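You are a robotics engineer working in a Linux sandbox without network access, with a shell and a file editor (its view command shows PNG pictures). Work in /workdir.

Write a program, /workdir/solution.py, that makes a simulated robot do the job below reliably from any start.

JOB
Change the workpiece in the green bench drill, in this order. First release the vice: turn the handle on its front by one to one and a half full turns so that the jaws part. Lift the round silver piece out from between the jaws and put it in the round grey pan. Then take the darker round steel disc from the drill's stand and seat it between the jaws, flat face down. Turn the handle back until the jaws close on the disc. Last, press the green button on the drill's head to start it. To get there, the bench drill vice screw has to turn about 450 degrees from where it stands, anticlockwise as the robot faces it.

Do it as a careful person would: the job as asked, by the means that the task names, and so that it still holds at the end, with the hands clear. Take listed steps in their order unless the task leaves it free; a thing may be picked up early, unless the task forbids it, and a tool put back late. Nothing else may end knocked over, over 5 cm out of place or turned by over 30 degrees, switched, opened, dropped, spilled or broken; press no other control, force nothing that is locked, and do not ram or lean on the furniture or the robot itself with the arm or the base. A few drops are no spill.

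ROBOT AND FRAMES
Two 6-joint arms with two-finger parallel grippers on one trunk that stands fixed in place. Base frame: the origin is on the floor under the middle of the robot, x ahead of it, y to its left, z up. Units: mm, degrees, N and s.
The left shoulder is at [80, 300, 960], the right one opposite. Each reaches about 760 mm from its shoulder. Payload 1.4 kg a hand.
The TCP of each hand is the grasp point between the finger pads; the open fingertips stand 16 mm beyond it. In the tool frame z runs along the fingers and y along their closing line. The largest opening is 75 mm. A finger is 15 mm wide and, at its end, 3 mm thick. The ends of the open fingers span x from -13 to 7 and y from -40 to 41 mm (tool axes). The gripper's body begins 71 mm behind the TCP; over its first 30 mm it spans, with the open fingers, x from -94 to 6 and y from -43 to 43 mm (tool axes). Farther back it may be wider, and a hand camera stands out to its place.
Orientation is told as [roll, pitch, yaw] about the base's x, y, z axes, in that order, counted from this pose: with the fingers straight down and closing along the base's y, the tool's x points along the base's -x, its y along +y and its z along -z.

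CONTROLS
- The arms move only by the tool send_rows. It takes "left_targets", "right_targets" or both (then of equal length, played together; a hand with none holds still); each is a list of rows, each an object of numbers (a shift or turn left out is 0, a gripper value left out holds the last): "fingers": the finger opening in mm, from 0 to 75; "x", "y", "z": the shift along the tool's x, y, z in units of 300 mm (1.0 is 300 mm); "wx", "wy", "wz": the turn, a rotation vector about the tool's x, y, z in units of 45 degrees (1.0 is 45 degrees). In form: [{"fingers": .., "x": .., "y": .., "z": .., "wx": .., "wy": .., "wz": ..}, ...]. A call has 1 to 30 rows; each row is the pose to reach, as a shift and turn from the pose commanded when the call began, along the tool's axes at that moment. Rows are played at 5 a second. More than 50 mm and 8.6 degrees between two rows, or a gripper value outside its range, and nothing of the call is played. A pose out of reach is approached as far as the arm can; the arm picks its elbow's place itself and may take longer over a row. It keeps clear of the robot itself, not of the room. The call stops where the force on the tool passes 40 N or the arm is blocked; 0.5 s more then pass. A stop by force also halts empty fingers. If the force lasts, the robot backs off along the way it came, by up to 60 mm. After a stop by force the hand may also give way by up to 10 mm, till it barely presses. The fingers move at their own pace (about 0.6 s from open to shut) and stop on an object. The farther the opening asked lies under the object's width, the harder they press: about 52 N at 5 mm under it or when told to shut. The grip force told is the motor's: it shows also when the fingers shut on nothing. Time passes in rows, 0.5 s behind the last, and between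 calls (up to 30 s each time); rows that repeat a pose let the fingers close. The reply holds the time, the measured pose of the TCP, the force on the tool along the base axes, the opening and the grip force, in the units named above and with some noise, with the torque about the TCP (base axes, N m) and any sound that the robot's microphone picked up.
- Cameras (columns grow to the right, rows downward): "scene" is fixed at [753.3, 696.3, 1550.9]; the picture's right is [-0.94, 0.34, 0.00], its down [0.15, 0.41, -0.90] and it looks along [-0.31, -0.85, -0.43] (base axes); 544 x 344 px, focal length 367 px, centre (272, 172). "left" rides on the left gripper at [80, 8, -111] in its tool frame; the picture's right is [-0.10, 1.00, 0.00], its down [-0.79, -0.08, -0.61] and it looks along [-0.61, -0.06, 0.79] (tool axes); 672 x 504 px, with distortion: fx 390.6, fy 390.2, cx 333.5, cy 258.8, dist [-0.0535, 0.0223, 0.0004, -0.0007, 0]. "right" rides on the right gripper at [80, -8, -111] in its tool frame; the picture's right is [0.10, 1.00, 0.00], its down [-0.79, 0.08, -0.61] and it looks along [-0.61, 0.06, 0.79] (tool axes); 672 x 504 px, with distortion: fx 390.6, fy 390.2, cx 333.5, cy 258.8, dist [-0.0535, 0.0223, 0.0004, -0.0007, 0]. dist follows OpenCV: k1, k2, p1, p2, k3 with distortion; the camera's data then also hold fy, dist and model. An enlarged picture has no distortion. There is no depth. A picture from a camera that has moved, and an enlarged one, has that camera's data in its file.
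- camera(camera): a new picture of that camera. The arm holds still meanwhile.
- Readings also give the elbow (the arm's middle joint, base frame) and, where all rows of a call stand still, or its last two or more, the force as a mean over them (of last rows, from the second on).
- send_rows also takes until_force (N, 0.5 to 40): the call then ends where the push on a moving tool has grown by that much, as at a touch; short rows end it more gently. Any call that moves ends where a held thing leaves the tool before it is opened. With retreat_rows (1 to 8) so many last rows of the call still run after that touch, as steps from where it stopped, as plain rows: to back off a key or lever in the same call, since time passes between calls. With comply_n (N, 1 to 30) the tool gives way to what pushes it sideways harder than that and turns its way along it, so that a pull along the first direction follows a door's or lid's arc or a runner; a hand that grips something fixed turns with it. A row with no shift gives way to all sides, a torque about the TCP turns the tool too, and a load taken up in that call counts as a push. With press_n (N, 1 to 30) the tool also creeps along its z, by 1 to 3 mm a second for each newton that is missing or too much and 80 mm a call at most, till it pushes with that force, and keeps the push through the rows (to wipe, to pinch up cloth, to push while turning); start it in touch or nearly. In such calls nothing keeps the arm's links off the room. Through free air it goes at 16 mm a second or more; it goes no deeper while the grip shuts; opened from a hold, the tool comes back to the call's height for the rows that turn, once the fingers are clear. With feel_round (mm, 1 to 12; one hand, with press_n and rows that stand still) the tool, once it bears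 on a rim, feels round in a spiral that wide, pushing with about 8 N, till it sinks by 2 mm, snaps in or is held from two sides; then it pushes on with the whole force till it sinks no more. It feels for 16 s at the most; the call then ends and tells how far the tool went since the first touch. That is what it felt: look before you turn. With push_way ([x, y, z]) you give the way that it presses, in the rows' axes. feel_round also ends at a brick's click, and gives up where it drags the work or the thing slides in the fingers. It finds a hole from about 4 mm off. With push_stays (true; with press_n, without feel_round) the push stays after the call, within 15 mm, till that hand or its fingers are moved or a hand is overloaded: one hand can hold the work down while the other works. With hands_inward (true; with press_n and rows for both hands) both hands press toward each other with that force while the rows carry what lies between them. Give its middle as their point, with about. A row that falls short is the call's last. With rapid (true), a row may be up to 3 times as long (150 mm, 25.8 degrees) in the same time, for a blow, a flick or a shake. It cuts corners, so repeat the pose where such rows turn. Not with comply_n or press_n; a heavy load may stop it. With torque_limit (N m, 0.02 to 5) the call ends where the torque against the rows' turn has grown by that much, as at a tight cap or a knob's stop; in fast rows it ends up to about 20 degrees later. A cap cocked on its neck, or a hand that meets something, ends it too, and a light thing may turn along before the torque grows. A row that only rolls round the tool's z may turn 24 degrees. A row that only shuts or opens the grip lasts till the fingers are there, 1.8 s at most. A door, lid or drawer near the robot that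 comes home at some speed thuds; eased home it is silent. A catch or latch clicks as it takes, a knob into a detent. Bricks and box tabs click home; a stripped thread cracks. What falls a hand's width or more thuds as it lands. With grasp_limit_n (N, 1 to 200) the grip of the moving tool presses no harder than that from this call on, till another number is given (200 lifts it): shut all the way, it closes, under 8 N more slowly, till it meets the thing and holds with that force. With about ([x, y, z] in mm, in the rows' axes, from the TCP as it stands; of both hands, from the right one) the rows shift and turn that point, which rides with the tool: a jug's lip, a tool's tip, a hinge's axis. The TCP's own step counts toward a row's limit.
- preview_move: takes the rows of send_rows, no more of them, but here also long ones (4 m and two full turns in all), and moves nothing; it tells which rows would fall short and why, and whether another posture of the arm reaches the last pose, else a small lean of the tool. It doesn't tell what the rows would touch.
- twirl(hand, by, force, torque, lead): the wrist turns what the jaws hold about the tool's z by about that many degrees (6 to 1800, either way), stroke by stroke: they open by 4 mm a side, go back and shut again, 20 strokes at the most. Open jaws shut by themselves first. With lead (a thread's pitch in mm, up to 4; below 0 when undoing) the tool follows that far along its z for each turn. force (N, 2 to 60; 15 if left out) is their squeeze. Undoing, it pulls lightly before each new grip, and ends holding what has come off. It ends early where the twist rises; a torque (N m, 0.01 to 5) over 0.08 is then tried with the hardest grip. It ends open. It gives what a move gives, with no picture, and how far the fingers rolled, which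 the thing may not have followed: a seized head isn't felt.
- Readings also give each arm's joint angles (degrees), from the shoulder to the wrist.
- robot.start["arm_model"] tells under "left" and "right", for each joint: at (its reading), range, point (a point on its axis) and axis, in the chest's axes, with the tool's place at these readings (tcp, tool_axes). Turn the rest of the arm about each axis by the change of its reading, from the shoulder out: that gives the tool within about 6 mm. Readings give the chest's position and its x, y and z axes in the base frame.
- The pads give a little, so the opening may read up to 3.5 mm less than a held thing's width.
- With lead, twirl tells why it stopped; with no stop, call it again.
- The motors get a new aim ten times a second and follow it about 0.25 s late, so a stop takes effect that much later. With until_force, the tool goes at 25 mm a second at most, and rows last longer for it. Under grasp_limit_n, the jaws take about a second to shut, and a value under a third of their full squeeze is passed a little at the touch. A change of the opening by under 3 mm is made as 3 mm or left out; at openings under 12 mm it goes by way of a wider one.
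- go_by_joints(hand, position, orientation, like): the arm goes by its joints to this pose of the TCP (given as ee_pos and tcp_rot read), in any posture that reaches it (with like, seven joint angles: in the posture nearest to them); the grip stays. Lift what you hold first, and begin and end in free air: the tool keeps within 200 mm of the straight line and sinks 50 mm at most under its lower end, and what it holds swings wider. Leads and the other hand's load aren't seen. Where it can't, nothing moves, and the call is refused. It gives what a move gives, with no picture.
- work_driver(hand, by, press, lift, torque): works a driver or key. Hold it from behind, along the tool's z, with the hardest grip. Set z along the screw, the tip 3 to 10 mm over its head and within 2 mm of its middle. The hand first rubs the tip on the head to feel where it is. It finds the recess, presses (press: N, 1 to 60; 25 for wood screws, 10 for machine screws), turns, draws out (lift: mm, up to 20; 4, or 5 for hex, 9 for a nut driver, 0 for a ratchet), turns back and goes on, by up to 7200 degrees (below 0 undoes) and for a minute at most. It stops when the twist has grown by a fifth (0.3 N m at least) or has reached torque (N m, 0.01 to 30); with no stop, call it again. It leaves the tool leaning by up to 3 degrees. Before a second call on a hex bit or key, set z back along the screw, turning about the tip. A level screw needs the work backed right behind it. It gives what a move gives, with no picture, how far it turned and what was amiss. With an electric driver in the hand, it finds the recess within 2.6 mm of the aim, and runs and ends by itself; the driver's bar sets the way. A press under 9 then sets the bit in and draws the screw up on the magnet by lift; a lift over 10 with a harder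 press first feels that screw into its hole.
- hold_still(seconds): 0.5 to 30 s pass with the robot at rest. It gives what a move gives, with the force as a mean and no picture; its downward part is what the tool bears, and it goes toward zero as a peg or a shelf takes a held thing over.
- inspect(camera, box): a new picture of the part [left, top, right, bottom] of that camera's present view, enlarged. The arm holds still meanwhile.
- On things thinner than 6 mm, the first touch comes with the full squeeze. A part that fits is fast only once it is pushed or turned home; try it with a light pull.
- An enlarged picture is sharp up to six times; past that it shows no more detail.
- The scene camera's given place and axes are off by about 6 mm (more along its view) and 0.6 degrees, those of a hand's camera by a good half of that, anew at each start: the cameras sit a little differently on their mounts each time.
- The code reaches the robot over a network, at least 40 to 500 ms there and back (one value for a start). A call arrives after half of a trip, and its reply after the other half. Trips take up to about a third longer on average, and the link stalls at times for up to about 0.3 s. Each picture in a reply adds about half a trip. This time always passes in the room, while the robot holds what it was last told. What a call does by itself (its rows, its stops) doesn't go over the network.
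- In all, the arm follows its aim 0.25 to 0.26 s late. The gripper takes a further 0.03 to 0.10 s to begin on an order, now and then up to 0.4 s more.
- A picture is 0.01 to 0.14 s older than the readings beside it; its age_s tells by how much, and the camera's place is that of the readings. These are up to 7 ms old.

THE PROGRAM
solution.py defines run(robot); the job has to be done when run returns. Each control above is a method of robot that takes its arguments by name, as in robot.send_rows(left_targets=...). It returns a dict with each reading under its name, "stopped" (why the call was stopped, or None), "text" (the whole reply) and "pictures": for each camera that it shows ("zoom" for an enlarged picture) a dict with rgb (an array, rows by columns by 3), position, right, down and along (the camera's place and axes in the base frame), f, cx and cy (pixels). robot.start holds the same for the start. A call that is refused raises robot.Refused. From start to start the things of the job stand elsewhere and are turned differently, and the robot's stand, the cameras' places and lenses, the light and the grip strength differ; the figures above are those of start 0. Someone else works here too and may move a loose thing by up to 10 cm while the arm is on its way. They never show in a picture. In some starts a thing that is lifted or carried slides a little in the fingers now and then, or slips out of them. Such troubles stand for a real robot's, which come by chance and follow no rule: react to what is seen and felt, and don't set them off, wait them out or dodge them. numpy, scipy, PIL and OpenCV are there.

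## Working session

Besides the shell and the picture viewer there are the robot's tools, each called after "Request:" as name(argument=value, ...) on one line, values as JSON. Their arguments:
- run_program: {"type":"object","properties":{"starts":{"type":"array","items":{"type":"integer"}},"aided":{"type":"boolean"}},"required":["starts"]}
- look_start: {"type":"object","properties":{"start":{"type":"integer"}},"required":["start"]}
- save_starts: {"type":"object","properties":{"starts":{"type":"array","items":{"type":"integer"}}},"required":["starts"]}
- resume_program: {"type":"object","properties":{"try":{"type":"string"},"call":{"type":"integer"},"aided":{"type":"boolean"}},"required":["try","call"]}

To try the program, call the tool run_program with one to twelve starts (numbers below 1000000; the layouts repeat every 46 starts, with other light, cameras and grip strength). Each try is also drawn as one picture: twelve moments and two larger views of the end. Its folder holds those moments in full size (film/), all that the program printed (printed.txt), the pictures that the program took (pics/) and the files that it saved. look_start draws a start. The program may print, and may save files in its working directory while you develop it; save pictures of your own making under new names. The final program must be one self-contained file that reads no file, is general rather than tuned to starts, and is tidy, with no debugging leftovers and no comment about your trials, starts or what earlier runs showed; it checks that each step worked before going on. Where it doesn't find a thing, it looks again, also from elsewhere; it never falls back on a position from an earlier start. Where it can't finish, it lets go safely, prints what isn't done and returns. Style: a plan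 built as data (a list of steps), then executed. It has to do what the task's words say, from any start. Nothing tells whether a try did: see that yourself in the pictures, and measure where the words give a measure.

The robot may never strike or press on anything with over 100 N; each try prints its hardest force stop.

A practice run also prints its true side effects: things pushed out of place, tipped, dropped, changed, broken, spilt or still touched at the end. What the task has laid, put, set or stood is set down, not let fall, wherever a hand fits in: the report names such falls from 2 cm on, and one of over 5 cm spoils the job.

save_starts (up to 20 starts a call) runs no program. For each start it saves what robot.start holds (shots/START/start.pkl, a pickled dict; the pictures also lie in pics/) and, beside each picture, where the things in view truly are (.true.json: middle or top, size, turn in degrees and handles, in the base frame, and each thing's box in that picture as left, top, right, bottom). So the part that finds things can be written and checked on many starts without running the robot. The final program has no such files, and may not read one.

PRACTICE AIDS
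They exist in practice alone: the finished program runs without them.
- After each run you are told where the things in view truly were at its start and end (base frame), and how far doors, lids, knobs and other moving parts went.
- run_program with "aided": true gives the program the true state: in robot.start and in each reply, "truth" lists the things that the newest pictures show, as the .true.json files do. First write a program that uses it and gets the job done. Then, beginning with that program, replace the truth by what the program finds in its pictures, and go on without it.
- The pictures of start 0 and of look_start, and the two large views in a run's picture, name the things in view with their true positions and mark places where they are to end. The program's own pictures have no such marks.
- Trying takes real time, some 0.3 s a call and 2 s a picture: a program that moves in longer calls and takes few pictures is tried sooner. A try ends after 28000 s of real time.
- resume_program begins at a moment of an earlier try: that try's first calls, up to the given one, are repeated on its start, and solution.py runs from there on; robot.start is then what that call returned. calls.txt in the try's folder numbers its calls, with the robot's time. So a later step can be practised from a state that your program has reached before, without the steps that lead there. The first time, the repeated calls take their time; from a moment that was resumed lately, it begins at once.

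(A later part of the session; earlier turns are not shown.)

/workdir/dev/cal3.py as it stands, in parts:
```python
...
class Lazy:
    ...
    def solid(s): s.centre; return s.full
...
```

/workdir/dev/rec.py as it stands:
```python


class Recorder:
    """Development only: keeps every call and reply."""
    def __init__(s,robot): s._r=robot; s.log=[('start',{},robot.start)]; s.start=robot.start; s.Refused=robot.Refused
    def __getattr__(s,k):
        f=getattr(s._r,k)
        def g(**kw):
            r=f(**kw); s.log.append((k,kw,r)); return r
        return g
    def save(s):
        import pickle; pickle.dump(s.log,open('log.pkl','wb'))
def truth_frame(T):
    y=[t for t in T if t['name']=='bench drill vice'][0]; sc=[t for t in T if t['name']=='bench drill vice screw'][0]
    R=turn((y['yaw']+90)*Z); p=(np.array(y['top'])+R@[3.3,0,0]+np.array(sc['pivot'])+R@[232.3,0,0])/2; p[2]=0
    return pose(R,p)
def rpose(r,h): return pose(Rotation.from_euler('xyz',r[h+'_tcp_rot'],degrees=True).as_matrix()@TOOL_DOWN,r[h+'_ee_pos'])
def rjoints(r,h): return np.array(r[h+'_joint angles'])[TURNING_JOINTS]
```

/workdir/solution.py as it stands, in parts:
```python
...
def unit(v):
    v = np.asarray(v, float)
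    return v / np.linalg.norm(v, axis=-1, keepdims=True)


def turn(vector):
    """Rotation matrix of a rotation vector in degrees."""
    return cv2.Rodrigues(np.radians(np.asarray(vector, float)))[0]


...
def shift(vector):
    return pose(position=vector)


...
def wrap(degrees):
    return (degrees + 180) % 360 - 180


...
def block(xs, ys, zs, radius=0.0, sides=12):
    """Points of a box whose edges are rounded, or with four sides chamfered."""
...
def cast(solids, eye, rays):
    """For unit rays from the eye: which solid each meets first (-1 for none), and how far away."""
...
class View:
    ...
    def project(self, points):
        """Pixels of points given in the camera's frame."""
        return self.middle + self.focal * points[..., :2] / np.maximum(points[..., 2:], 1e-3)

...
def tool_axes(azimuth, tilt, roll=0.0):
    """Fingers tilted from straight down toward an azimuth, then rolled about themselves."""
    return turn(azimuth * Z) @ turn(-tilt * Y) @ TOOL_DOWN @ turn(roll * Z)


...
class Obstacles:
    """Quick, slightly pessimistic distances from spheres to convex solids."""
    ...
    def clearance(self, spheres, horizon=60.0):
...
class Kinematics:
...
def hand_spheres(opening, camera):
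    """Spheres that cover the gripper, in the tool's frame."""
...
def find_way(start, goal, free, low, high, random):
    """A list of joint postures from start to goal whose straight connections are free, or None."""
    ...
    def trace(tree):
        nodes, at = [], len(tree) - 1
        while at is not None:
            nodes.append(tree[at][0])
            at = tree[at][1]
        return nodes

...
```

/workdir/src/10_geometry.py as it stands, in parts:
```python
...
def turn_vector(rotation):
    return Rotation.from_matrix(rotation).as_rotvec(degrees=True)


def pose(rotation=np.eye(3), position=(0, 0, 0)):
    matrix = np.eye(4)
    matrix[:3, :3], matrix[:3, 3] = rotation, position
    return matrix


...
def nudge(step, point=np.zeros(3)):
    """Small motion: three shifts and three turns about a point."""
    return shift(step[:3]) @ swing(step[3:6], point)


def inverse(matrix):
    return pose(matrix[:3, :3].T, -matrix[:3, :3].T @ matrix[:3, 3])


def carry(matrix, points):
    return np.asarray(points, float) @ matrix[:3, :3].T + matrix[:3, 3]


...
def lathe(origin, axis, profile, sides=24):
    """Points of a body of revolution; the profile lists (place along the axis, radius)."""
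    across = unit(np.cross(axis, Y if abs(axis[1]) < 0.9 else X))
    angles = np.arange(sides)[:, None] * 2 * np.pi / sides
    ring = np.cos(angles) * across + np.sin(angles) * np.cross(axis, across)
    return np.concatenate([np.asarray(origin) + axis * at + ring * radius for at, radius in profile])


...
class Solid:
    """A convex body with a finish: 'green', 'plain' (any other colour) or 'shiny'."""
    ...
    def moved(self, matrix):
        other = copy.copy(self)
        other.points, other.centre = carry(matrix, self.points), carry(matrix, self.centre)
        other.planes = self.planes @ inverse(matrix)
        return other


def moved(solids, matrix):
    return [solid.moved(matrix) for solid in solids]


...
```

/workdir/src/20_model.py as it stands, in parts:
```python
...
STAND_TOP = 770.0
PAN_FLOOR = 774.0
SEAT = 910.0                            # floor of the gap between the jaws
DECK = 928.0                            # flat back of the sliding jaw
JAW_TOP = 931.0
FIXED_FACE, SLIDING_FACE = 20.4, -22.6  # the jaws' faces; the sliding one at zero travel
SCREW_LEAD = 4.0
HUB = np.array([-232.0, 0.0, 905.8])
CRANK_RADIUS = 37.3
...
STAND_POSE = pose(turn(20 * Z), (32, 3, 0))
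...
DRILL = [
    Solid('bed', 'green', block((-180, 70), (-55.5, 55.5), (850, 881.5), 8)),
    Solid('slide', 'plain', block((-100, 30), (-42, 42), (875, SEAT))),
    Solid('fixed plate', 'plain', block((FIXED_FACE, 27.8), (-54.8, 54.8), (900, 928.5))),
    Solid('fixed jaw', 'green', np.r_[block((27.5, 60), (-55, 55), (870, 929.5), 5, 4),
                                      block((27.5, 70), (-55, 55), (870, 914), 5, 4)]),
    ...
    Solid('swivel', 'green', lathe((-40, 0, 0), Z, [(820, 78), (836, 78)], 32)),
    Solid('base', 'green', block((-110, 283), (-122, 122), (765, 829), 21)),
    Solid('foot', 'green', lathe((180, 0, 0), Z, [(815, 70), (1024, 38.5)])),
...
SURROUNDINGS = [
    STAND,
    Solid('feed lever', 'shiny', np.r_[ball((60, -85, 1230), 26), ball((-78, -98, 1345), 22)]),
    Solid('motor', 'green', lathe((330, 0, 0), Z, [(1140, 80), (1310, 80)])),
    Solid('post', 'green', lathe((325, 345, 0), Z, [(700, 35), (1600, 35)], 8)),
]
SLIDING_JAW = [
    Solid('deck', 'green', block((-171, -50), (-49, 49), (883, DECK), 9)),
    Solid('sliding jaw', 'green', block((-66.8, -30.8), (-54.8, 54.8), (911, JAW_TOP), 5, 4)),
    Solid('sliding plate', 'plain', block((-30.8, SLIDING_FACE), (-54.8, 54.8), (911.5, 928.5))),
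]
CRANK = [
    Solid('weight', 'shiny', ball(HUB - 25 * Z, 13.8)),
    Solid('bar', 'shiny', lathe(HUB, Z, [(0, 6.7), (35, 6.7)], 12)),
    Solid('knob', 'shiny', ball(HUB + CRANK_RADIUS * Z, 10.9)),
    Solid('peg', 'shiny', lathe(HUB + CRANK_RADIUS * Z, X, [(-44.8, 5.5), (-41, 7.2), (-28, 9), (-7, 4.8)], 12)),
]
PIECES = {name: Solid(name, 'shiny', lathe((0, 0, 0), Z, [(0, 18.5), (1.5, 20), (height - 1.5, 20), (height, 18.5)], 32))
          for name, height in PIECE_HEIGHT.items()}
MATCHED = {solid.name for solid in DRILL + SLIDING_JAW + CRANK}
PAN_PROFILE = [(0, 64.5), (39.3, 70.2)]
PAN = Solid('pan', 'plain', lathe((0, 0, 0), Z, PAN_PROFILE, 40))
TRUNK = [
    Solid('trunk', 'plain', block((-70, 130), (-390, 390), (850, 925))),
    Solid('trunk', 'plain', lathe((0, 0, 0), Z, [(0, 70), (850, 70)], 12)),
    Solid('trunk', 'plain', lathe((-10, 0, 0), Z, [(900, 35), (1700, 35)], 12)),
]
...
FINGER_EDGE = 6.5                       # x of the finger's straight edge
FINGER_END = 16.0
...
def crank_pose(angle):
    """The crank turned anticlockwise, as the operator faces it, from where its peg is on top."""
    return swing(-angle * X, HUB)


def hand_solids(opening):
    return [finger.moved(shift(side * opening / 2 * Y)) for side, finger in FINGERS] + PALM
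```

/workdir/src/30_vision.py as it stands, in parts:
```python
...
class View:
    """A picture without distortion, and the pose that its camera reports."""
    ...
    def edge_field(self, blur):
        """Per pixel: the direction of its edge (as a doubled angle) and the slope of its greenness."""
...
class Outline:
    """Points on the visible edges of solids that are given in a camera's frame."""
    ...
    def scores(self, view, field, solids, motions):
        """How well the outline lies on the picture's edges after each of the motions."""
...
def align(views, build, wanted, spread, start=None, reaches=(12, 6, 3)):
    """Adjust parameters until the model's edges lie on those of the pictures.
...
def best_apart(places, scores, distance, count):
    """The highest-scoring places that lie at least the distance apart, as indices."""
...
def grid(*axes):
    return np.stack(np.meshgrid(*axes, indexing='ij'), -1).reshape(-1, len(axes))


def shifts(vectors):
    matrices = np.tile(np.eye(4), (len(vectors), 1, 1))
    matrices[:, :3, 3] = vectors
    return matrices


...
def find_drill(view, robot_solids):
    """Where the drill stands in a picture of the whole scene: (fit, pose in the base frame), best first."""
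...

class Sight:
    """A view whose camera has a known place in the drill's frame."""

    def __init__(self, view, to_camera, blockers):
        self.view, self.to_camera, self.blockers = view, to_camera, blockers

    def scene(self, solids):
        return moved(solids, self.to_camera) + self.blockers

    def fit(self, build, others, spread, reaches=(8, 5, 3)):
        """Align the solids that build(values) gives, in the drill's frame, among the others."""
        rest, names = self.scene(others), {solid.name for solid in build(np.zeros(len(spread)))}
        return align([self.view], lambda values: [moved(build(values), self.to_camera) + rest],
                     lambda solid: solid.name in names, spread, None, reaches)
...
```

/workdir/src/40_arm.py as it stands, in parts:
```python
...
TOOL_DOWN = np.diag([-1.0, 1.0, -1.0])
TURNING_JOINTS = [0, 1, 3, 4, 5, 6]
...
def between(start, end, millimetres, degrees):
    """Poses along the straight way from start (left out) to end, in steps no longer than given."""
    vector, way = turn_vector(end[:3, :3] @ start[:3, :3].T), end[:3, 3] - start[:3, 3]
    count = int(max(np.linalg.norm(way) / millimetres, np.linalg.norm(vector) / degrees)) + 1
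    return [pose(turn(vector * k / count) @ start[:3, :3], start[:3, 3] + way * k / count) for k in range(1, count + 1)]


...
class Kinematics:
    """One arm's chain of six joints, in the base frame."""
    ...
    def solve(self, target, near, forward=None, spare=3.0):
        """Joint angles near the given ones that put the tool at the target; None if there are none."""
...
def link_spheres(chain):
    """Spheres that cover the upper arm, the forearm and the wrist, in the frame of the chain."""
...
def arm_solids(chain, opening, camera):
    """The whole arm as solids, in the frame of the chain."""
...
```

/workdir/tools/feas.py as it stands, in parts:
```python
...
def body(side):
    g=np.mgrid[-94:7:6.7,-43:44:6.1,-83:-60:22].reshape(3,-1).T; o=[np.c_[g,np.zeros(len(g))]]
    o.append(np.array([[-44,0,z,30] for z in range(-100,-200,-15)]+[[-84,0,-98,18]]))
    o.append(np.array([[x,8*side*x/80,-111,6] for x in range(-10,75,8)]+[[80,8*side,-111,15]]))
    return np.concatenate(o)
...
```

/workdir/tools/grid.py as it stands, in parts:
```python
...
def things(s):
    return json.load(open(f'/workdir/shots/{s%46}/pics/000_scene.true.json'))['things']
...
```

```bash
cd /workdir; cat > src/50_control.py <<'EOF'


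# ---------------------------------------------------------------- moving and looking with one arm

DEAD_BAND = np.array([0.15, 0.5, 0.42, 0.45, 0.33, 0.25])   # degrees by which friction holds each joint back
# An arm's errors: where the drill stands (6), what its joints read (6), how its hand sits on the wrist (6).
ARM_ERROR = np.array([13, 13, 2, 0.3, 0.3, 0.8] + [1.5] * 6 + [2, 2, 2, 1.2, 1.2, 1.2])
ARM_DRIFT = np.array([0] * 6 + [0.12] * 6 + [0.6, 0.6, 0.6, 0.1, 0.1, 0.1])
SEEDS = np.array([(0, 50, 60, 0, 90, 0), (0, 20, 120, -40, 90, 0)], float)
WIDE_OPEN = 75.0
FAST, STEADY, GENTLE = (30, 6), (12, 3), (4, 1.5)           # millimetres and degrees a row


class Setback(Exception):
    """Something did not go as planned."""


class Arm:
    """An arm with its camera. Its poses are true ones in the drill's frame, as far as its looks have taught it."""

    def __init__(self, robot, name, drill, random):
        self.robot, self.name, self.random, self.to_drill = robot, name, random, inverse(drill)
        self.kinematics = Kinematics(robot.start, name)
        self.learn(np.zeros(len(ARM_ERROR)), np.diag(ARM_ERROR ** 2))
        self.lead, self.held = np.zeros(6), None
        self.read(robot.start)
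        self.rebase()
        self.last_look = self.joints
        view = View(robot.start['pictures'][name])
        self.stated_mount = inverse(view.pose) @ self.kinematics.chain(self.joints)[0]
        fingers = hand_solids(self.opening)
        fit = align([view], lambda values: [moved(fingers, nudge(values) @ self.stated_mount)],
                    lambda solid: solid.name == 'finger', [3, 3, 3.5, 0.3, 0.3, 0.3], None, (24, 16, 8, 4, 3))
        self.mount = nudge(fit.values) @ self.stated_mount
        self.camera = inverse(self.mount)[:3, 3]

    def learn(self, errors, doubt):
        self.errors, self.doubt = errors, doubt
        self.frame, self.seat = nudge(errors[:6], HUB / (2, 1, 1)) @ self.to_drill, nudge(errors[12:])

    def read(self, reply):
        rotation = Rotation.from_euler('xyz', reply[self.name + '_tcp_rot'], degrees=True).as_matrix()
        self.joints = np.array(reply[self.name + '_joint angles'])[TURNING_JOINTS]
        self.refine(pose(rotation @ TOOL_DOWN, reply[self.name + '_ee_pos']))
        self.opening = reply[self.name + '_gripper_width']
        self.reply = reply

    def refine(self, stated_tool):
        joints = self.kinematics.solve(stated_tool, self.joints, spare=-10)
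        self.joints = self.joints if joints is None else joints

    def rebase(self):
        """In free air: take it that the arm is being told to stay where it is."""
        self.goal, self.aim = self.joints, self.joints + self.lead

    def chain(self, joints):
        tool, points, axes = self.kinematics.chain(joints + self.errors[6:12])
        return self.frame @ tool @ self.seat, carry(self.frame, points), axes @ self.frame[:3, :3].T

    def tool(self):
        return self.chain(self.joints)[0]

    def force(self):
        return self.frame[:3, :3] @ self.reply[self.name + '_contact_force']

    def solids(self):
        return arm_solids(self.chain(self.joints), self.opening, self.camera)

    def spheres(self, joints, hand):
        """The arm's spheres in a posture, with those of the hand given in the tool's frame."""
        chain = self.chain(joints)
        return np.r_[np.c_[carry(chain[0], hand[:, :3]), hand[:, 3]], link_spheres(chain)]

    def postures(self, poses, near=None, spare=3.0):
        """A posture for each of the poses, each following on the last; None if one is out of reach."""
        for seed in SEEDS if near is None else [near]:
            found = [seed]
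            for target in poses:
                found.append(self.kinematics.solve(target, found[-1], self.chain, spare))
                if found[-1] is None:
                    break
            else:
                return found[1:]
        return None

    def send(self, rows, **options):
        try:
            reply = self.robot.send_rows(**{self.name + '_targets': rows}, **options)
        except self.robot.Refused as refusal:
            raise Setback(f'a move was refused: {refusal}')
        self.read(reply)
        if reply['stopped']:
            self.lead = np.zeros(6)
            self.rebase()
        return reply['stopped']

    def follow(self, postures, **options):
        """Go through the postures, one a row, leading each joint by its friction."""
        for first in range(0, len(postures), 30):
            origin, rows = inverse(self.kinematics.chain(self.aim)[0]), []
            for posture in postures[first:first + 30]:
                self.lead = np.clip(self.lead + 3 * (posture - self.goal), -DEAD_BAND, DEAD_BAND)
                self.goal, self.aim = posture, posture + self.lead
                step = origin @ self.kinematics.chain(self.aim)[0]
                values = np.r_[step[:3, 3] / 300, turn_vector(step[:3, :3]) / 45]
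                rows.append(dict(zip(('x', 'y', 'z', 'wx', 'wy', 'wz'), values.tolist())))
            stopped = self.send(rows, **options)
            if stopped:
                raise Setback(f'the {self.name} arm was stopped: {stopped}')

    def sweep(self, way, pace):
        """Go straight, by the joints, from each posture of the way to the next."""
        postures, last = [], self.chain(way[0])[0]
        for start, end in zip(way, way[1:]):
            fine = np.linspace(start, end, int(np.abs(end - start).max() / 0.25) + 2)[1:]
            for number, posture in enumerate(fine, 1):
                tool = self.chain(posture)[0]
                if number == len(fine) or len(between(last, tool, *pace)) > 1:
                    postures.append(posture)
                    last = tool
        self.follow(postures)

    def glide(self, poses, pace):
        """Go straight from where the tool is aimed through each of the poses."""
        corners = [self.chain(self.goal)[0]] + list(poses)
        postures = self.postures([step for pair in zip(corners, corners[1:]) for step in between(*pair, *pace)], self.goal, 0.5)
        if postures is None:
            raise Setback(f'the {self.name} arm cannot follow its way')
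        self.follow(postures)

    def settle(self, target, tolerance):
        """In free air: bring the tool within so many millimetres of the target. Tells what is left."""
        for _ in range(8):
            miss = np.linalg.norm(self.tool()[:3, 3] - target[:3, 3])
            if miss < tolerance:
                break
            self.rebase()
            self.glide([target], STEADY)
        return miss

    def relax(self):
        """Stop pressing on whatever the hand touches."""
        self.sweep([self.goal, self.joints], STEADY)

    def fingers(self, opening):
        self.send([{'fingers': opening}])
        return self.opening

    def look(self, solids):
        """Take a picture, and learn the arm's errors from how the drill lies in it."""
        view = View(self.robot.camera(camera=self.name)['pictures'][self.name])
        self.refine(view.pose @ self.stated_mount)
        travel = min(1.0, 0.1 + np.abs(self.joints - self.last_look).max() / 30)
        errors, doubt, self.last_look = self.errors, self.doubt + np.diag(ARM_DRIFT ** 2) * travel, self.joints
        expected, columns = self.mount @ inverse(self.tool()), []
        for step in np.eye(len(errors)) * 0.01:
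            self.learn(errors + step, doubt)
            change = self.mount @ inverse(self.tool()) @ inverse(expected)
            columns.append(np.r_[change[:3, 3], turn_vector(change[:3, :3])] / 0.01)
        jacobian = np.array(columns).T
        spread = jacobian @ doubt @ jacobian.T
        hand = moved(hand_solids(self.opening), self.mount)
        fit = place_camera(view, solids, hand, expected, spread, self.random)
        self.learn(errors, doubt)
        sure = fit.support > 0.25 and fit.count > 80
        if sure:
            gain = doubt @ jacobian.T @ np.linalg.inv(spread)
            self.learn(errors + gain @ fit.values, doubt - gain @ (spread - fit.covariance) @ gain.T)
        return Sight(view, self.mount @ inverse(self.tool()), hand, sure)
EOF
python - <<'EOF'
import re
p='/workdir/src/30_vision.py'; s=open(p).read()
s=s.replace('''class Sight:
    """A view whose camera has a known place in the drill's frame."""

    def __init__(self, view, to_camera, blockers):
        self.view, self.to_camera, self.blockers = view, to_camera, blockers
''','''def place_camera(view, solids, blockers, expected, spread, random):
    """The fit of the small motion that brings the drill from where it is expected to where it is seen."""
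    def build(values):
        return [moved(solids, nudge(values) @ expected) + blockers]

    scene = build(np.zeros(6))[0]
    outline = Outline(view, scene, is_matched, 10)
    starts = [np.zeros(6)]
    if len(outline.owner) > 10:
        guesses = random.multivariate_normal(np.zeros(6), 1.5 * spread, 10000)
        motions = shifts(guesses[:, :3])
        motions[:, :3, :3] = Rotation.from_rotvec(guesses[:, 3:], degrees=True).as_matrix()
        starts.append(guesses[outline.scores(view, view.edge_field(3), scene, motions).argmax()])
    fits = [align([view], build, is_matched, spread, start, (12, 7, 4, 3)) for start in starts]
    return max(fits, key=lambda fit: fit.support - 0.001 * fit.values @ np.linalg.solve(spread, fit.values))


class Sight:
    """A view whose camera has a known place in the drill's frame; sure if the view itself bears that out."""

    def __init__(self, view, to_camera, blockers, sure=True):
        self.view, self.to_camera, self.blockers, self.sure = view, to_camera, blockers, sure
''')
open(p,'w').write(s)
p='/workdir/src/20_model.py'; s=open(p).read()
s=s.replace("MATCHED = {solid.name for solid in DRILL + SLIDING_JAW + CRANK}","MATCHED = {solid.name for solid in DRILL + SLIDING_JAW}")
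s=s.replace("""PAN = Solid('pan', 'plain', lathe((0, 0, 0), Z, PAN_PROFILE, 40))
""","""PAN = Solid('pan', 'plain', lathe((0, 0, 0), Z, PAN_PROFILE, 40))
PAN_RINGS = lathe((0, 0, 0), Z, PAN_PROFILE + [(at, radius - 4) for at, radius in PAN_PROFILE], 16).reshape(4, 16, 3)
PAN_WALL = [Solid('pan', 'plain', PAN_RINGS[:, [side - 1, side]].reshape(-1, 3)) for side in range(16)]
""")
open(p,'w').write(s)
EOF
python - <<'EOF'
import pickle,json
s=pickle.load(open('/workdir/shots/0/start.pkl','rb'))
print({k:(type(v).__name__, v if k not in('pictures','arm_model','text') else '') for k,v in s.items()})
log=pickle.load(open('/workdir/runs/009_start0/log.pkl','rb'))
r=log[1][2]; print({k:v for k,v in r.items() if k not in('text','truth')}); print(r['truth'])
EOF
```

```text
{'stopped': ('NoneType', None), 'text': ('str', ''), 't': ('float', 0.0), 'left_ee_pos': ('list', [397.7, 297.8, 885.0]), 'left_tcp_rot': ('list', [-0.3, -0.2, -0.6]), 'left_contact_force': ('list', [0.0, 0.0, 0.9]), 'left_torque': ('list', [-0.02, 0.01, -0.02]), 'left_gripper_width': ('float', 75.0), 'left_grip_force': ('float', 0.1), 'left_joint angles': ('list', [0.3, 26.7, 0.0, 93.3, 59.9, 89.7, -0.2]), 'left_elbow': ('list', [199.1, 298.8, 1195.9]), 'right_ee_pos': ('list', [396.6, -298.9, 883.9]), 'right_tcp_rot': ('list', [-0.1, 0.1, 0.6]), 'right_contact_force': ('list', [-0.4, 0.4, 0.3]), 'right_torque': ('list', [0.01, -0.01, 0.02]), 'right_gripper_width': ('float', 75.0), 'right_grip_force': ('float', 0.1), 'right_joint angles': ('list', [0.3, 26.8, 0.0, 93.4, 59.9, 90.1, -0.3]), 'right_elbow': ('list', [198.9, -298.9, 1195.8]), 'chest position': ('list', [0.0, -0.1, 959.9]), 'chest axes': ('list', [[1.0, 0.0, 0.0], [0.0, 1.0, 0.0], [0.0, 0.0, 1.0]]), 'pictures': ('dict', ''), 'arm_model': ('dict',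 '')}
{'stopped': None, 't': 2.3, 'left_ee_pos': [397.8, 297.5, 885.0], 'left_tcp_rot': [-0.3, -0.2, -0.6], 'left_contact_force': [0.2, 0.4, -0.8], 'left_torque': [0.0, -0.02, 0.01], 'left_gripper_width': 75.0, 'left_grip_force': 0.0, 'left_joint angles': [0.3, 26.7, 0.0, 93.3, 59.9, 89.7, -0.2], 'left_elbow': [199.1, 298.8, 1195.9], 'right_ee_pos': [398.6, -61.2, 987.5], 'right_tcp_rot': [-0.4, -46.7, 17.8], 'right_contact_force': [2.0, 0.3, -0.4], 'right_torque': [0.07, 0.02, 0.05], 'right_gripper_width': 75.0, 'right_grip_force': 0.0, 'right_joint angles': [40.1, 1.7, 0.0, 110.6, 23.4, 106.4, 15.7], 'right_elbow': [80.9, -282.3, 1224.0], "right joints allow a turn about the tool's z of": [100.0, -140.0], 'chest position': [0.0, -0.1, 959.9], 'chest axes': [[1.0, 0.0, 0.0], [0.0, 1.0, 0.0], [0.0, 0.0, 1.0]], 'pictures': {}}
[{'name': 'bench drill vice screw', 'centre': [522.0, -3.0, 908.0], 'handles': [[489.0, 22.0, 941.0]], 'moves': 'turns', 'axis': [0.94, -0.34, 0.0], 'pivot': [511.0, 1.0, 906.0], 'now': 450.0, 'shut_open': [-2700.0, 4095.0]}, {'name': 'aluminium billet', 'centre': [727.0, -78.0, 924.0], 'size': [40.0, 40.0, 29.0], 'yaw': -180.0, 'tilt': 0, 'foot_top_z': [910.0, 939.0]}, {'name': 'drip pan', 'top': [488.0, -125.0, 774.0], 'size': [93.0, 93.0], 'yaw': -108.0}, {'name': 'steel billet', 'centre': [416.0, 6.0, 780.0], 'size': [40.0, 40.0, 20.0], 'yaw': -53.0, 'tilt': 0, 'foot_top_z': [770.0, 790.0]}, {'name': 'bench drill vice', 'top': [726.0, -77.0, 910.0], 'size': [82.0, 48.0], 'yaw': -110.0}, {'name': 'bench drill start button', 'centre': [683.0, -38.0, 1240.0], 'handles': [[677.0, -36.0, 1240.0]], 'moves': 'slides', 'axis': [0.94, -0.34, 0.0], 'now': -0.0, 'shut_open': [0.0, 4.0]}, {'name': 'drip pan', 'centre': [488.0, -125.0, 790.0], 'size': [140.0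, 136.0, 40.0], 'yaw': -108.0, 'tilt': 0, 'foot_top_z': [770.0, 810.0]}, {'name': 'bench drill vice jaw', 'centre': [636.0, -45.0, 908.0], 'moves': 'slides', 'axis': [0.94, -0.34, 0.0], 'now': 5.0, 'shut_open': [-30.0, 46.0]}, {'name': 'bench drill spindle', 'centre': [729.0, -79.0, 1093.0], 'moves': 'turns', 'axis': [0.0, 0.0, -1.0], 'pivot': [729.0, -79.0, 1070.0], 'now': 0.0, 'shut_open': [0.0, 360.0]}, {'name': 'bench drill stop button', 'centre': [667.0, -80.0, 1240.0], 'handles': [[661.0, -78.0, 1240.0]], 'moves': 'slides', 'axis': [0.94, -0.34, 0.0], 'now': -0.0, 'shut_open': [0.0, 4.0]}, {'name': 'bench drill quill', 'centre': [729.0, -79.0, 1175.0], 'moves': 'slides', 'axis': [0.0, 0.0, -1.0], 'now': -0.0, 'shut_open': [0.0, 85.0]}, {'name': 'bench drill feed lever', 'centre': [693.0, -167.0, 1283.0], 'handles': [[605.0, -161.0, 1369.0]], 'moves': 'turns', 'axis': [-0.34, -0.94, 0.0], 'pivot': [749.0, -171.0, 1230.0], 'now': -0.0, 'shut_open': [0.0, 140.0]}]
```

```bash
cd /workdir; cat > src/60_bench.py <<'EOF'


# ---------------------------------------------------------------- what is known of the work

LOOSE = dict(PIECES, pan=PAN)
CRANK_PARTS = {solid.name for solid in CRANK}
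# Loose things may be anywhere on the stand, so the arms travel above this layer.
CLUTTER = Solid('clutter', 'plain', block((-400, 400), (-235, 235), (730, 812))).moved(STAND_POSE)


class Bench:
    """The vice's state and the places of the loose things (the middle of each foot), in the drill's frame."""

    def __init__(self):
        self.crank = self.crank_at_start = None
        self.places = {}

    def turned(self):
        return 0.0 if self.crank is None else self.crank - self.crank_at_start

    def travel(self):
        return self.turned() * SCREW_LEAD / 360

    def gap(self):
        return FIXED_FACE - SLIDING_FACE + self.travel()

    def solids(self, without=()):
        solids = DRILL + SURROUNDINGS + moved(SLIDING_JAW, shift(-self.travel() * X))
        if self.crank is not None:
            solids += moved(CRANK, crank_pose(self.crank))
        for name, place in self.places.items():
            solids += moved(PAN_WALL if name == 'pan' else [PIECES[name]], shift(place))
        return [solid for solid in solids if solid.name not in without]

    def spots(self, site):
        """Where a piece may be stood at a site, best first."""
        if site == 'jaws':
            return [np.array([FIXED_FACE - self.gap() / 2, 0, SEAT])]
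        if site == 'deck':
            return [np.array([-114 - self.travel(), 0, DECK])]
        middle = np.r_[self.places['pan'][:2], PAN_FLOOR]
        outward = unit((middle - HUB * (0.75, 0, 0)) * (1, 1, 0))
        return [middle, middle + 12 * outward] + [middle + 24 * turn(angle * Z) @ outward for angle in (0, -45, 45)]

    def site(self, name):
        return {SEAT: 'jaws', DECK: 'deck', PAN_FLOOR: 'pan'}.get(self.places[name][2], 'stand')

    def resting_places(self, name):
        """Every place where a thing could be standing."""
        stand = carry(STAND_POSE, grid(np.arange(-396, 200, 4), np.arange(-232, 236, 4), [STAND_TOP]))
        radius = LOOSE[name].points[:, 0].max()
        places = [stand[(stand[:, 0] < -100 - radius) | (abs(stand[:, 1]) > 112 + radius)]]
        if name != 'pan':
            plate = grid(np.arange(-96, 130, 4), np.arange(-108, 110, 4), [BASE_TOP])
            places += [plate[np.hypot(plate[:, 0] + 40, plate[:, 1]) > 95],
                       grid(np.arange(-168, -70, 3) - self.travel(), np.arange(-42, 43, 3), [DECK]),
                       grid(np.arange(FIXED_FACE - self.gap() + 20, FIXED_FACE - 18.5, 2), np.arange(-42, 43, 2), [SEAT])]
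            if 'pan' in self.places:
                middle, floor = self.places['pan'], grid(np.arange(-45, 46, 3), np.arange(-45, 46, 3), [PAN_FLOOR - STAND_TOP])
                places[0] = places[0][np.linalg.norm(places[0] - middle, axis=1) > 80]
                places.append(middle + floor[np.hypot(floor[:, 0], floor[:, 1]) < 46])
        return np.concatenate(places)

    def search(self, sight, name, near=None, within=0.0):
        """Candidates [(merit, place)] for a thing in a sight, best first."""
        places = self.resting_places(name)
        if near is not None:
            places = places[np.linalg.norm(places - near, axis=1) < within]
        return sight.search(LOOSE[name], self.solids(without={name}), places) if len(places) else []

    def measure_crank(self, sight, within):
        """Find the crank's angle within so many degrees of the one expected. Tells how well it was seen."""
        others, expected = self.solids(without=CRANK_PARTS), self.crank or 0.0
        angles, rest, field = expected + np.arange(-within, within + 1, 5.0), sight.scene(others), sight.view.edge_field(2)
        scores = []
        for angle in angles:
            solids = moved(CRANK, sight.to_camera @ crank_pose(angle)) + rest
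            outline = Outline(sight.view, solids, lambda solid: solid.name in CRANK_PARTS, 3)
            scores.append(outline.scores(sight.view, field, solids, [np.eye(4)])[0] if len(outline.owner) else 0.0)
        fits = [(angle, sight.fit(lambda values: moved(CRANK, shift(values[1:]) @ crank_pose(angle + values[0])), others, [5, 1, 1, 1]))
                for angle in angles[best_apart(angles[:, None], scores, 14, 3)]]
        angle, fit = max(fits, key=lambda entry: entry[1].support * entry[1].count ** 0.5)
        if fit.support > 0.25 and fit.count > 15:
            self.crank = angle + fit.values[0]
            return fit
        return None
EOF
sed -i 's/^PAN_FLOOR = 774.0/PAN_FLOOR = 774.0\nBASE_TOP = 829.0/; s/(765, 829), 21/(765, BASE_TOP), 21/' src/20_model.py
cat > src/70_worker.py <<'EOF'


# ---------------------------------------------------------------- getting about and finding things

GAZE = turn(-22 * Y) @ Z                # a line of sight past the fingertips, in the tool's frame
VICE = np.array([-110.0, 0.0, 915.0])
SEEN = 0.3                              # the least merit of a thing that is really there


class Cell:
    """Both arms at the bench: planning their ways, and looking for things."""

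    def __init__(self, robot):
        self.robot, self.random = robot, np.random.default_rng(0)
        self.bench, self.arms, self.active, self.setbacks = Bench(), [], None, 0

    def choose(self, options, complaint):
        """The best of (merit, arm, ...) options. After setbacks, chance has a say, so that tries differ."""
        options = list(options)
        if not options:
            raise Setback(complaint)
        return max(options, key=lambda option: option[0] + 4 * (option[1] is self.active)
                   + 3 * min(self.setbacks, 3) * self.random.random())[1:]

    def obstacles(self, arm, without=(), clutter=False):
        """What the arm has to keep clear of while the other one is at rest."""
        resting = [solid for other in self.arms if other is not arm
                   for solid in arm_solids(other.chain(other.kinematics.home), WIDE_OPEN, other.camera)]
        return Obstacles(self.bench.solids(without) + moved(TRUNK, arm.frame) + resting + [CLUTTER] * clutter)

    def travel(self, arm, goal):
        """Bring the arm to a posture by a free way, after the other has gone to rest."""
        if self.active not in (None, arm):
            self.rest()
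        self.active = arm
        obstacles, hand = self.obstacles(arm, clutter=True), arm.hand()
        ends = [(end, obstacles.clearance(arm.spheres(end, hand))) for end in (arm.joints, goal)]

        def free(joints):
            needed = min([margin] + [room - 1.5 + 1.5 * np.abs(joints - end).max() for end, room in ends])
            return obstacles.clearance(arm.spheres(joints, hand)) >= needed

        for margin in (25, 14) if arm.calibrated else (55, 40):
            way = find_way(arm.joints, goal, free, arm.kinematics.low + 6, arm.kinematics.high - 6, self.random)
            if way:
                arm.rebase()
                return arm.sweep(way, FAST if arm.held is None else LADEN)
        raise Setback(f'the {arm.name} arm has no free way')

    def rest(self):
        if self.active:
            self.travel(self.active, self.active.kinematics.home)
        self.active = None

    def look(self, arm):
        others = [solid for other in self.arms if other is not arm for solid in other.solids()]
        return arm.look(self.bench.solids(), others)

    def viewpoints(self, arm, target, distance, without):
        """Options (merit, arm, posture) from which the arm's camera sees the target."""
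        obstacles, hand, solids = self.obstacles(arm, clutter=True), arm.hand(), self.bench.solids(without)
        marks = lathe(target, Z, [(0, 18), (-8, 18)], 6)
        for azimuth, tilt in grid(np.arange(-120, 121, 20), np.arange(0, 61, 15)):
            axes = tool_axes(azimuth, tilt)
            eye = target - distance * axes @ GAZE
            postures = arm.postures([pose(axes, eye - axes @ arm.camera)], spare=8)
            if postures and obstacles.clearance(arm.spheres(postures[0], hand)) > (25 if arm.calibrated else 55):
                share = np.mean(cast(solids, eye, unit(marks - eye))[1] > np.linalg.norm(marks - eye, axis=1) - 5)
                toward_vice = unit(VICE - eye) @ axes @ GAZE
                yield 30 * share + 15 * toward_vice - np.abs(postures[0] - arm.joints).mean() / 5, arm, postures[0]

    def view(self, target, without=(), arms=None, distance=290):
        """Take a camera to where it sees the target, and look."""
        arm, posture = self.choose((option for arm in arms or self.arms for option in self.viewpoints(arm, target, distance, without)),
                                   'there is nowhere to look from')
        self.travel(arm, posture)
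        return self.look(arm)

    def calibrate(self, arm):
        """Have the arm learn where the drill is, unless it knows."""
        if not arm.calibrated:
            self.view(VICE, CRANK_PARTS, [arm], 340)
        if not arm.calibrated:
            raise Setback(f'the {arm.name} hand does not see the drill')

    def overview(self):
        """An enlarged view of the stand from the fixed camera."""
        region = self.scene.view.project(carry(self.scene.to_camera, block((-400, -50), (-220, 180), (STAND_TOP, JAW_TOP))))
        low, high = np.clip([region.min(0), region.max(0)], 0, self.scene.view.size)
        zoom = View(self.robot.inspect(camera='scene', box=[int(edge) for edge in (*low, *high)])['pictures']['zoom'])
        robot = [solid for arm in self.arms for solid in arm.solids()] + moved(TRUNK, self.arms[0].frame)
        return Sight(zoom, self.scene.to_camera, moved(robot, self.scene.to_camera))

    def leads(self, name):
        """Places worth a look for a thing: where it was, where the fixed camera may see it, then all around."""
        if name in self.bench.places:
            yield self.bench.places.pop(name)
        self.rest()
        for _, place in self.bench.search(self.overview(), name)[:2]:
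            yield place
        for x, y in ((-290, 0), (-220, 130), (-260, -150), (-40, 190), (-40, -190)):
            yield np.array([x, y, STAND_TOP])
        yield np.array([-60.0, 0.0, SEAT])

    def locate(self, name):
        """Find a loose thing with a hand's camera, and note its place."""
        top = LOOSE[name].points[:, 2].max() * Z
        for lead in self.leads(name):
            found = self.bench.search(self.view(lead + top, {name}), name)
            if found and found[0][0] > SEEN and np.linalg.norm(found[0][1] - lead) > 25:
                lead = found[0][1]
                found = self.bench.search(self.view(lead + top, {name}), name, lead, 25)
            if found and found[0][0] > SEEN:
                self.bench.places[name] = found[0][1]
                return found[0][1]
        raise Setback(f'the {name} is nowhere to be seen')

    def survey(self):
        """Find the drill, its handle and the loose things."""
        self.rest()
        picture = self.robot.camera(camera='scene') if self.setbacks else self.robot.start
        view, robot = View(picture['pictures']['scene']), list(TRUNK)
        for name in ('left', 'right'):
            kinematics = Kinematics(self.robot.start, name)
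            robot += arm_solids(kinematics.chain(kinematics.home), WIDE_OPEN, (80, 0, -111))
        fit, drill = find_drill(view, robot)[0]
        if fit.support < 0.25:
            raise Setback('the drill is not in view')
        self.scene = Sight(view, nudge(fit.values) @ inverse(view.pose) @ drill, [])
        self.arms = self.arms or [Arm(self.robot, name, self.random) for name in ('left', 'right')]
        for arm in self.arms:
            arm.start_from(drill)
        self.bench, sight = Bench(), self.overview()
        for name in ('pan', 'steel disc'):
            for merit, place in self.bench.search(sight, name)[:1]:
                self.bench.places[name] = place
        self.bench.places['silver piece'] = self.bench.spots('jaws')[0]
        for arm in self.arms:
            self.calibrate(arm)
        sight = self.view(HUB, CRANK_PARTS, distance=260)
        self.bench.crank_at_start = 0.0
        if not self.bench.measure_crank(sight, 180):
            raise Setback('the handle of the vice is not in view')
        self.bench.crank_at_start = self.bench.crank
EOF
cat > src/80_skills.py <<'EOF'


# ---------------------------------------------------------------- the work

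PEG = HUB + (-28, 0, CRANK_RADIUS)      # where the peg is thickest, with the crank upright
PEG_IN_HAND = np.array([-3.0, 0.0, 2.0])
AXIS_IN_HAND = np.array([0.5, 0.0, 5.0])
FINGERTIP = np.array([(FINGER_EDGE, 0, FINGER_END), (-5.5, 0, FINGER_END)])
OPEN_FOR_PEG, OPEN_FOR_PIECE = 42.0, 60.0


def peg_grip(angle, tilt, roll):
    """The tool's pose on the peg with the crank at an angle; roll is about the screw, counted like that angle."""
    axes = turn(-roll * X) @ tool_axes(0, tilt)
    return pose(axes, carry(crank_pose(angle), PEG) - axes @ PEG_IN_HAND)


def drawn_back(tool, distance):
    return tool @ shift(-distance * Z)


class Worker(Cell):
    """The steps of the job."""

    def strokes(self, arm, by):
        """Options (merit, arm, tilt, roll, degrees) for turning the crank with one grip, by at most so much."""
        obstacles, hand = self.obstacles(arm, CRANK_PARTS | {'hub', 'neck'}, True), hand_spheres(OPEN_FOR_PEG, arm.camera)
        start, turns = self.bench.crank, np.linspace(0, by, int(abs(by) // 10) + 2)
        for tilt, roll in grid((85, 70, 55), np.arange(-100, 41, 20) * np.sign(by)):
            posture, room = None, 30.0
            for number, degrees in enumerate(turns):
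                grip = peg_grip(start + degrees, tilt, roll + degrees)
                postures = arm.postures([drawn_back(grip, 60), grip], posture, spare=7)
                room = postures and min([room] + [obstacles.clearance(arm.spheres(joints, hand)) for joints in postures])
                if not postures or room < 8:
                    break
                posture = postures[1]
                if number:
                    yield abs(degrees) / 4 + room / 3 + tilt / 15, arm, tilt, roll, degrees

    def crank_in_hand(self, arm):
        """The crank's angle as the hand on its peg tells it."""
        _, y, z = carry(arm.tool(), PEG_IN_HAND) - HUB
        return self.bench.crank + wrap(np.degrees(np.arctan2(y, z)) - self.bench.crank)

    def stroke(self, by):
        """Take the peg, turn the crank by as much of the angle as one grip allows, and let go. Tells if it stalled."""
        bench = self.bench
        arm, tilt, roll, degrees = self.choose((option for arm in self.arms for option in self.strokes(arm, np.clip(by, -200, 200))),
                                               'the handle is out of reach')
        self.travel(arm, arm.postures([drawn_back(peg_grip(bench.crank, tilt, roll), 60)])[0])
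        arm.fingers(OPEN_FOR_PEG)
        if not bench.measure_crank(self.look(arm), 20):
            raise Setback('the handle is not where it should be')
        start = bench.crank
        grip = peg_grip(start, tilt, roll)
        arm.rebase()
        arm.glide([drawn_back(grip, 40), grip], STEADY)
        arm.settle(grip, 1.5)
        if not 10 < arm.fingers(0.0) < 22:
            raise Setback('the fingers missed the handle')
        offset, stalled = self.crank_in_hand(arm) - start, False
        for part in np.array_split(np.linspace(0, degrees, int(abs(degrees) // 5) + 2)[1:], int(abs(degrees) // 30) + 1):
            arm.follow(arm.postures([peg_grip(start + step, tilt, roll + step) for step in part], arm.goal, 0.5))
            bench.crank = self.crank_in_hand(arm) - offset
            stalled = abs(start + part[-1] - bench.crank) > 20
            if stalled:
                break
        arm.relax()
        arm.fingers(OPEN_FOR_PEG)
        arm.rebase()
        arm.glide([drawn_back(arm.tool(), 60)], STEADY)
        bench.measure_crank(self.look(arm), 40)
        return stalled
EOF
python - <<'EOF'
p='/workdir/src/50_control.py'; s=open(p).read()
s=s.replace('''    def __init__(self, robot, name, drill, random):
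        self.robot, self.name, self.random, self.to_drill = robot, name, random, inverse(drill)
        self.kinematics = Kinematics(robot.start, name)
        self.learn(np.zeros(len(ARM_ERROR)), np.diag(ARM_ERROR ** 2))
''','''    def __init__(self, robot, name, random):
        self.robot, self.name, self.random = robot, name, random
        self.kinematics = Kinematics(robot.start, name)
''')
s=s.replace('''    def learn(self, errors, doubt):''','''    def start_from(self, drill):
        self.to_drill, self.calibrated = inverse(drill), False
        self.learn(np.zeros(len(ARM_ERROR)), np.diag(ARM_ERROR ** 2))

    def learn(self, errors, doubt):''')
s=s.replace("FAST, STEADY, GENTLE = (30, 6), (12, 3), (4, 1.5)           # millimetres and degrees a row","FAST, LADEN, STEADY, GENTLE = (30, 6), (20, 4), (10, 3), (4, 1.5)   # millimetres and degrees a row")
s=s.replace('''    def spheres(self, joints, hand):''','''    def hand(self):
        """Spheres that cover the hand and what it holds, in the tool's frame."""
        load = [] if self.held is None else [[(*self.held.centre, 25)]]
        return np.concatenate([hand_spheres(self.opening, self.camera)] + load)

    def spheres(self, joints, hand):''')
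s=s.replace('''    def look(self, solids):''','''    def look(self, solids, blockers):''')
s=s.replace('''        hand = moved(hand_solids(self.opening), self.mount)
        fit = place_camera(view, solids, hand, expected, spread, self.random)''','''        hand = moved(hand_solids(self.opening), self.mount) + moved(blockers, expected)
        load = [] if self.held is None else [self.held.moved(self.mount)]
        fit = place_camera(view, solids, hand + load, expected, spread, self.random)''')
s=s.replace('''        if sure:
''','''        if sure:
            self.calibrated = True
''')
open(p,'w').write(s)
EOF
cat > dev/trace.py <<'EOF'


# ---- development only: traces of calls with the truth beside them
import pickle, time, functools
np.set_printoptions(suppress=True, linewidth=170, precision=1)
class Tr:
    lines=[]; truth=None; looks=[]; t0=time.time(); n=0; depth=0
def note(*a):
    Tr.lines.append(f'[{Tr.n}] '+' '.join(str(round(float(x),2)) if isinstance(x,(float,np.floating)) else str(x) for x in a))
class Spy:
    def __init__(s,robot):
        s._r=robot; s.start=robot.start; s.Refused=robot.Refused; s.log=[]; Tr.truth={}; s.take(robot.start)
        Tr.D=truth_frame(robot.start['truth']) if robot.start.get('truth') else None
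    def take(s,r):
        for t in r.get('truth') or []:
            if 'centre' in t: Tr.truth[t['name']]=t
    def __getattr__(s,k):
        f=getattr(s._r,k)
        def g(**kw):
            r=f(**kw); Tr.n+=1; s.take(r); s.log.append((k,kw,{a:b for a,b in r.items() if a not in('pictures',)}))
            extra=[l for l in r['text'].split('\n') if l and not l.startswith(('t:','left_','right_','chest','left joints','right joints'))] if k=='send_rows' else []
            if extra or r['stopped']: note('   TEXT',extra,r['stopped'])
            return r
        return g
def tplace(name):
    t=Tr.truth.get({'silver piece':'aluminium billet','steel disc':'steel billet','pan':'drip pan'}[name])
    if t is None or Tr.D is None: return None
    p=carry(inverse(Tr.D),t['centre']); p[2]=t['foot_top_z'][0]; return p,t['tilt']
def tcrank():
    t=Tr.truth.get('bench drill vice screw'); return None if t is None else round(469.4-t['now'],1)
def hook(cls,name,after):
    f=getattr(cls,name)
    @functools.wraps(f)
    def g(*a,**k):
        r=f(*a,**k); after(r,*a,**k); return r
    setattr(cls,name,g)
_pc=place_camera
def place_camera(view,solids,blockers,expected,spread,random):
    fit=_pc(view,solids,blockers,expected,spread,random); Tr.fit=fit; return fit
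def _look(r,arm,solids,blockers):
    f=Tr.fit; note(f'look#{len(Tr.looks)}',arm.name,'sup',f.support,f.count,'nudge',f.values,'tool',arm.tool()[:3,3])
    Tr.looks.append(dict(rgb=r.view.rgb.astype('u1'),focal=r.view.focal,middle=r.view.middle,to_camera=r.to_camera,mount=arm.mount,opening=arm.opening,crank=Tr.w.bench.crank,crank0=Tr.w.bench.crank_at_start,
        places=dict(Tr.w.bench.places),held=None if arm.held is None else (arm.held.name,arm.held.points),arm=arm.name,n=Tr.n,truth={k:tplace(k) for k in LOOSE},tcrank=tcrank(),tool=arm.tool()))
hook(Arm,'look',_look)
hook(Arm,'fingers',lambda r,arm,o:note('fingers',o,'->',r,'tool',arm.tool()[:3,3],'F',arm.force()))
hook(Arm,'settle',lambda r,arm,t,tol:note('settle',r,arm.tool()[:3,3]-t[:3,3]))
hook(Arm,'follow',lambda r,arm,p,**k:note('  follow',len(p),'miss',arm.tool()[:3,3]-arm.chain(arm.goal)[0][:3,3],'dq',arm.joints-arm.goal,'F',arm.force(),*(('crank',Tr.w.crank_in_hand(arm),tcrank()) if 10<arm.opening<22 else ())))
hook(Bench,'measure_crank',lambda r,b,s,w:note('crank',b.crank,'true',tcrank(),r and (round(r.support,2),r.count,r.values)))
hook(Bench,'search',lambda r,b,s,name,*a,**k:note('search',name,[(round(float(m),2),p.round(1).tolist()) for m,p in r[:3]],'true',tplace(name)))
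hook(Cell,'choose',lambda r,c,o,t:note('choose',r[0].name,*[np.round(x,1) if isinstance(x,(float,np.ndarray)) and np.size(x)<7 else type(x).__name__ for x in r[1:]]))
hook(Cell,'__init__',lambda r,c,robot:setattr(Tr,'w',c))
def traced(body):
    def run(robot):
        spy=Spy(robot)
        try: body(spy)
        except Exception:
            import traceback; note(traceback.format_exc()); print(traceback.format_exc()[-400:])
        finally:
            note('real time',time.time()-Tr.t0,'cpu',time.process_time())
            open('trace.txt','w').write('\n'.join(Tr.lines)+'\n'); pickle.dump(spy.log,open('log.pkl','wb'))
            for l in Tr.looks: l['rgb']=cv2.imencode('.jpg',l['rgb'],[1,97])[1]
            pickle.dump(Tr.looks,open('looks.pkl','wb'))
    return run
EOF
cat > dev/e5.py <<'EOF'
@traced
def run(robot):
    w=Worker(robot); w.survey()
    while w.bench.turned()<460:
        if w.stroke(480-w.bench.turned()): break
    for n in('silver piece','pan','steel disc'): w.locate(n)
    w.rest()
EOF
cat > build.sh <<'EOF'
#!/bin/bash
# ./build.sh -> final ; ./build.sh dev/eN.py -> traced development build
cd /workdir
if [ -z "$1" ]; then cat src/*.py > solution.py; else cat src/*.py dev/rec.py dev/trace.py $1 > solution.py; fi
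python -c "import ast;ast.parse(open('solution.py').read())"
EOF
chmod +x build.sh; ./build.sh dev/e5.py
```

```text
(no output)
```

Request:
run_program(starts=[0], aided=true)

```text
start 0: the program ran to its end; ended at 7 s after 4 calls; force stops 0; side effects: none; picture: runs/010_start0/film.png
truly, at the start (base frame, mm): bench drill vice screw middle [522.0, -3.0, 908.0], turned to 450.0 degrees (shut -2700.0, open 4095.0); aluminium billet middle [727.0, -78.0, 924.0], turned -180.0 degrees; drip pan top [488.0, -125.0, 774.0], turned -108.0 degrees; steel billet middle [416.0, 6.0, 780.0], turned -53.0 degrees; bench drill vice top [726.0, -77.0, 910.0], turned -110.0 degrees; bench drill start button middle [683.0, -38.0, 1240.0], slid to -0.0 (shut 0.0, open 4.0); drip pan middle [488.0, -125.0, 790.0], turned -108.0 degrees; bench drill vice jaw middle [636.0, -45.0, 908.0], slid to 5.0 (shut -30.0, open 46.0); bench drill spindle middle [729.0, -79.0, 1093.0], turned to 0.0 degrees (shut 0.0, open 360.0)
truly, at the end (base frame, mm): bench drill vice screw middle [522.0, -3.0, 908.0], turned to 450.0 degrees (shut -2700.0, open 4095.0); aluminium billet middle [727.0, -78.0, 924.0], turned -180.0 degrees; drip pan top [488.0, -125.0, 774.0], turned -108.0 degrees; steel billet middle [416.0, 6.0, 780.0], turned -53.0 degrees; bench drill vice top [726.0, -77.0, 910.0], turned -110.0 degrees; bench drill start button middle [683.0, -38.0, 1240.0], slid to -0.0 (shut 0.0, open 4.0); bench drill vice jaw middle [636.0, -45.0, 908.0], slid to 5.0 (shut -30.0, open 46.0); drip pan middle [488.0, -125.0, 790.0], turned -108.0 degrees; bench drill spindle middle [729.0, -79.0, 1093.0], turned to 0.0 degrees (shut 0.0, open 360.0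); bench drill stop button middle [667.0, -80.0, 1240.0], slid to -0.0 (shut 0.0, open 4.0); bench drill quill middle [729.0, -79.0, 1175.0], slid to -0.0 (shut 0.0, open 85.0); bench drill feed lever middle [693.0, -167.0, 1283.0], turned to -0.0 degrees (shut 0.0, open 140.0)
truly, parts that move: bench drill vice screw turns from -2700 (shut) to 4095 (open) degrees: 450 at the start, 450 to 450 on the way, 450 at the end; bench drill start button slides from 0 (shut) to 4 (open) mm: -0 at the start, -0 to -0 on the way, -0 at the end; bench drill vice jaw slides from -30 (shut) to 46 (open) mm: 5 at the start, 5 to 5 on the way, 5 at the end; bench drill spindle turns from 0 (shut) to 360 (open) degrees: 0 at the start, 0 to 0 on the way, 0 at the end; bench drill stop button slides from 0 (shut) to 4 (open) mm: -0 at the start, -0 to -0 on the way, -0 at the end; bench drill quill slides from 0 (shut) to 85 (open) mm: -0 at the start, -0 to -0 on the way, -0 at the end; bench drill feed lever turns from 0 (shut) to 140 (open) degrees: -0 at the start, -0 to -0 on the way, -0 at the end
p
    self.follow(postures)
    ~~~~~~~~~~~^^^^^^^^^^
  File "solution.py", line 1206, in g
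    r=f(*a,**k); after(r,*a,**k); return r
  File "solution.py", line 785, in follow
    stopped = self.send(rows, **options)
  File "solution.py", line 768, in send
    raise Setback(f'a move was refused: {refusal}')
<run_path>.Setback: a move was refused: row 1 steps farther than a row can; nothing moved
```

```bash
cd /workdir; head -20 runs/010_start0/trace.txt; cat runs/010_start0/calls.txt | cut -c1-300; python - <<'EOF'
import pickle
log=pickle.load(open('/workdir/runs/010_start0/log.pkl','rb'))
for k,kw,r in log: print(k,str(kw)[:300])
EOF
```

```text
[1] search pan [(0.55, [-207.8, -124.6, 770.0]), (0.54, [-208.0, -124.7, 770.0]), (0.15, [-219.2, -120.0, 770.0])] true (array([-210.7, -126.4,  770. ]), 0)
[1] search steel disc [(0.5, [2.2, -10.0, 910.0]), (0.4, [-321.0, -27.2, 770.0])] true (array([-323.1,  -27.9,  770. ]), 0)
[1] choose left [ 25.5  18.3  80.7  37.   79.3 -10.9]
[2]   follow 10 miss [ 0.3 -0.9 -1.1] dq [ 0.1  0.1  0.  -0.1  0.2  0.3] F [-2.2  0.8 -2.8]
[3] look#0 left sup 0.37 539 nudge [-2.3  0.9  2.9 -2.3 -1.2  0.6] tool [-274.5   59.4 1022.9]
[3] choose right [29.9  8.7 93.7 33.1 97.4  7.5]
[3] Traceback (most recent call last):
  File "solution.py", line 766, in send
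    reply = self.robot.send_rows(**{self.name + '_targets': rows}, **options)
  File "solution.py", line 1191, in g
    r=f(**kw); Tr.n+=1; s.take(r); s.log.append((k,kw,{a:b for a,b in r.items() if a not in('pictures',)}))
           ~~~~~~~~~~~~^^
Refused: row 1 steps farther than a row can; nothing moved

During handling of the above exception, another exception occurred:

1 2.8 s inspect
2 6.2 s send_rows
3 6.3 s camera
inspect {'camera': 'scene', 'box': [174, 218, 340, 344]}
send_rows {'left_targets': [{'x': -0.0773010940579375, 'y': -0.07115343396565417, 'z': -0.04365576867045585, 'wx': 0.03358376425103914, 'wy': -0.13586646549442866, 'wz': 0.09768573134385104}, {'x': -0.1337996339549511, 'y': -0.14256872447145422, 'z': -0.08000211668428998, 'wx': 0.06291637395577164, 'wy': -0.2
camera {'camera': 'left'}
```

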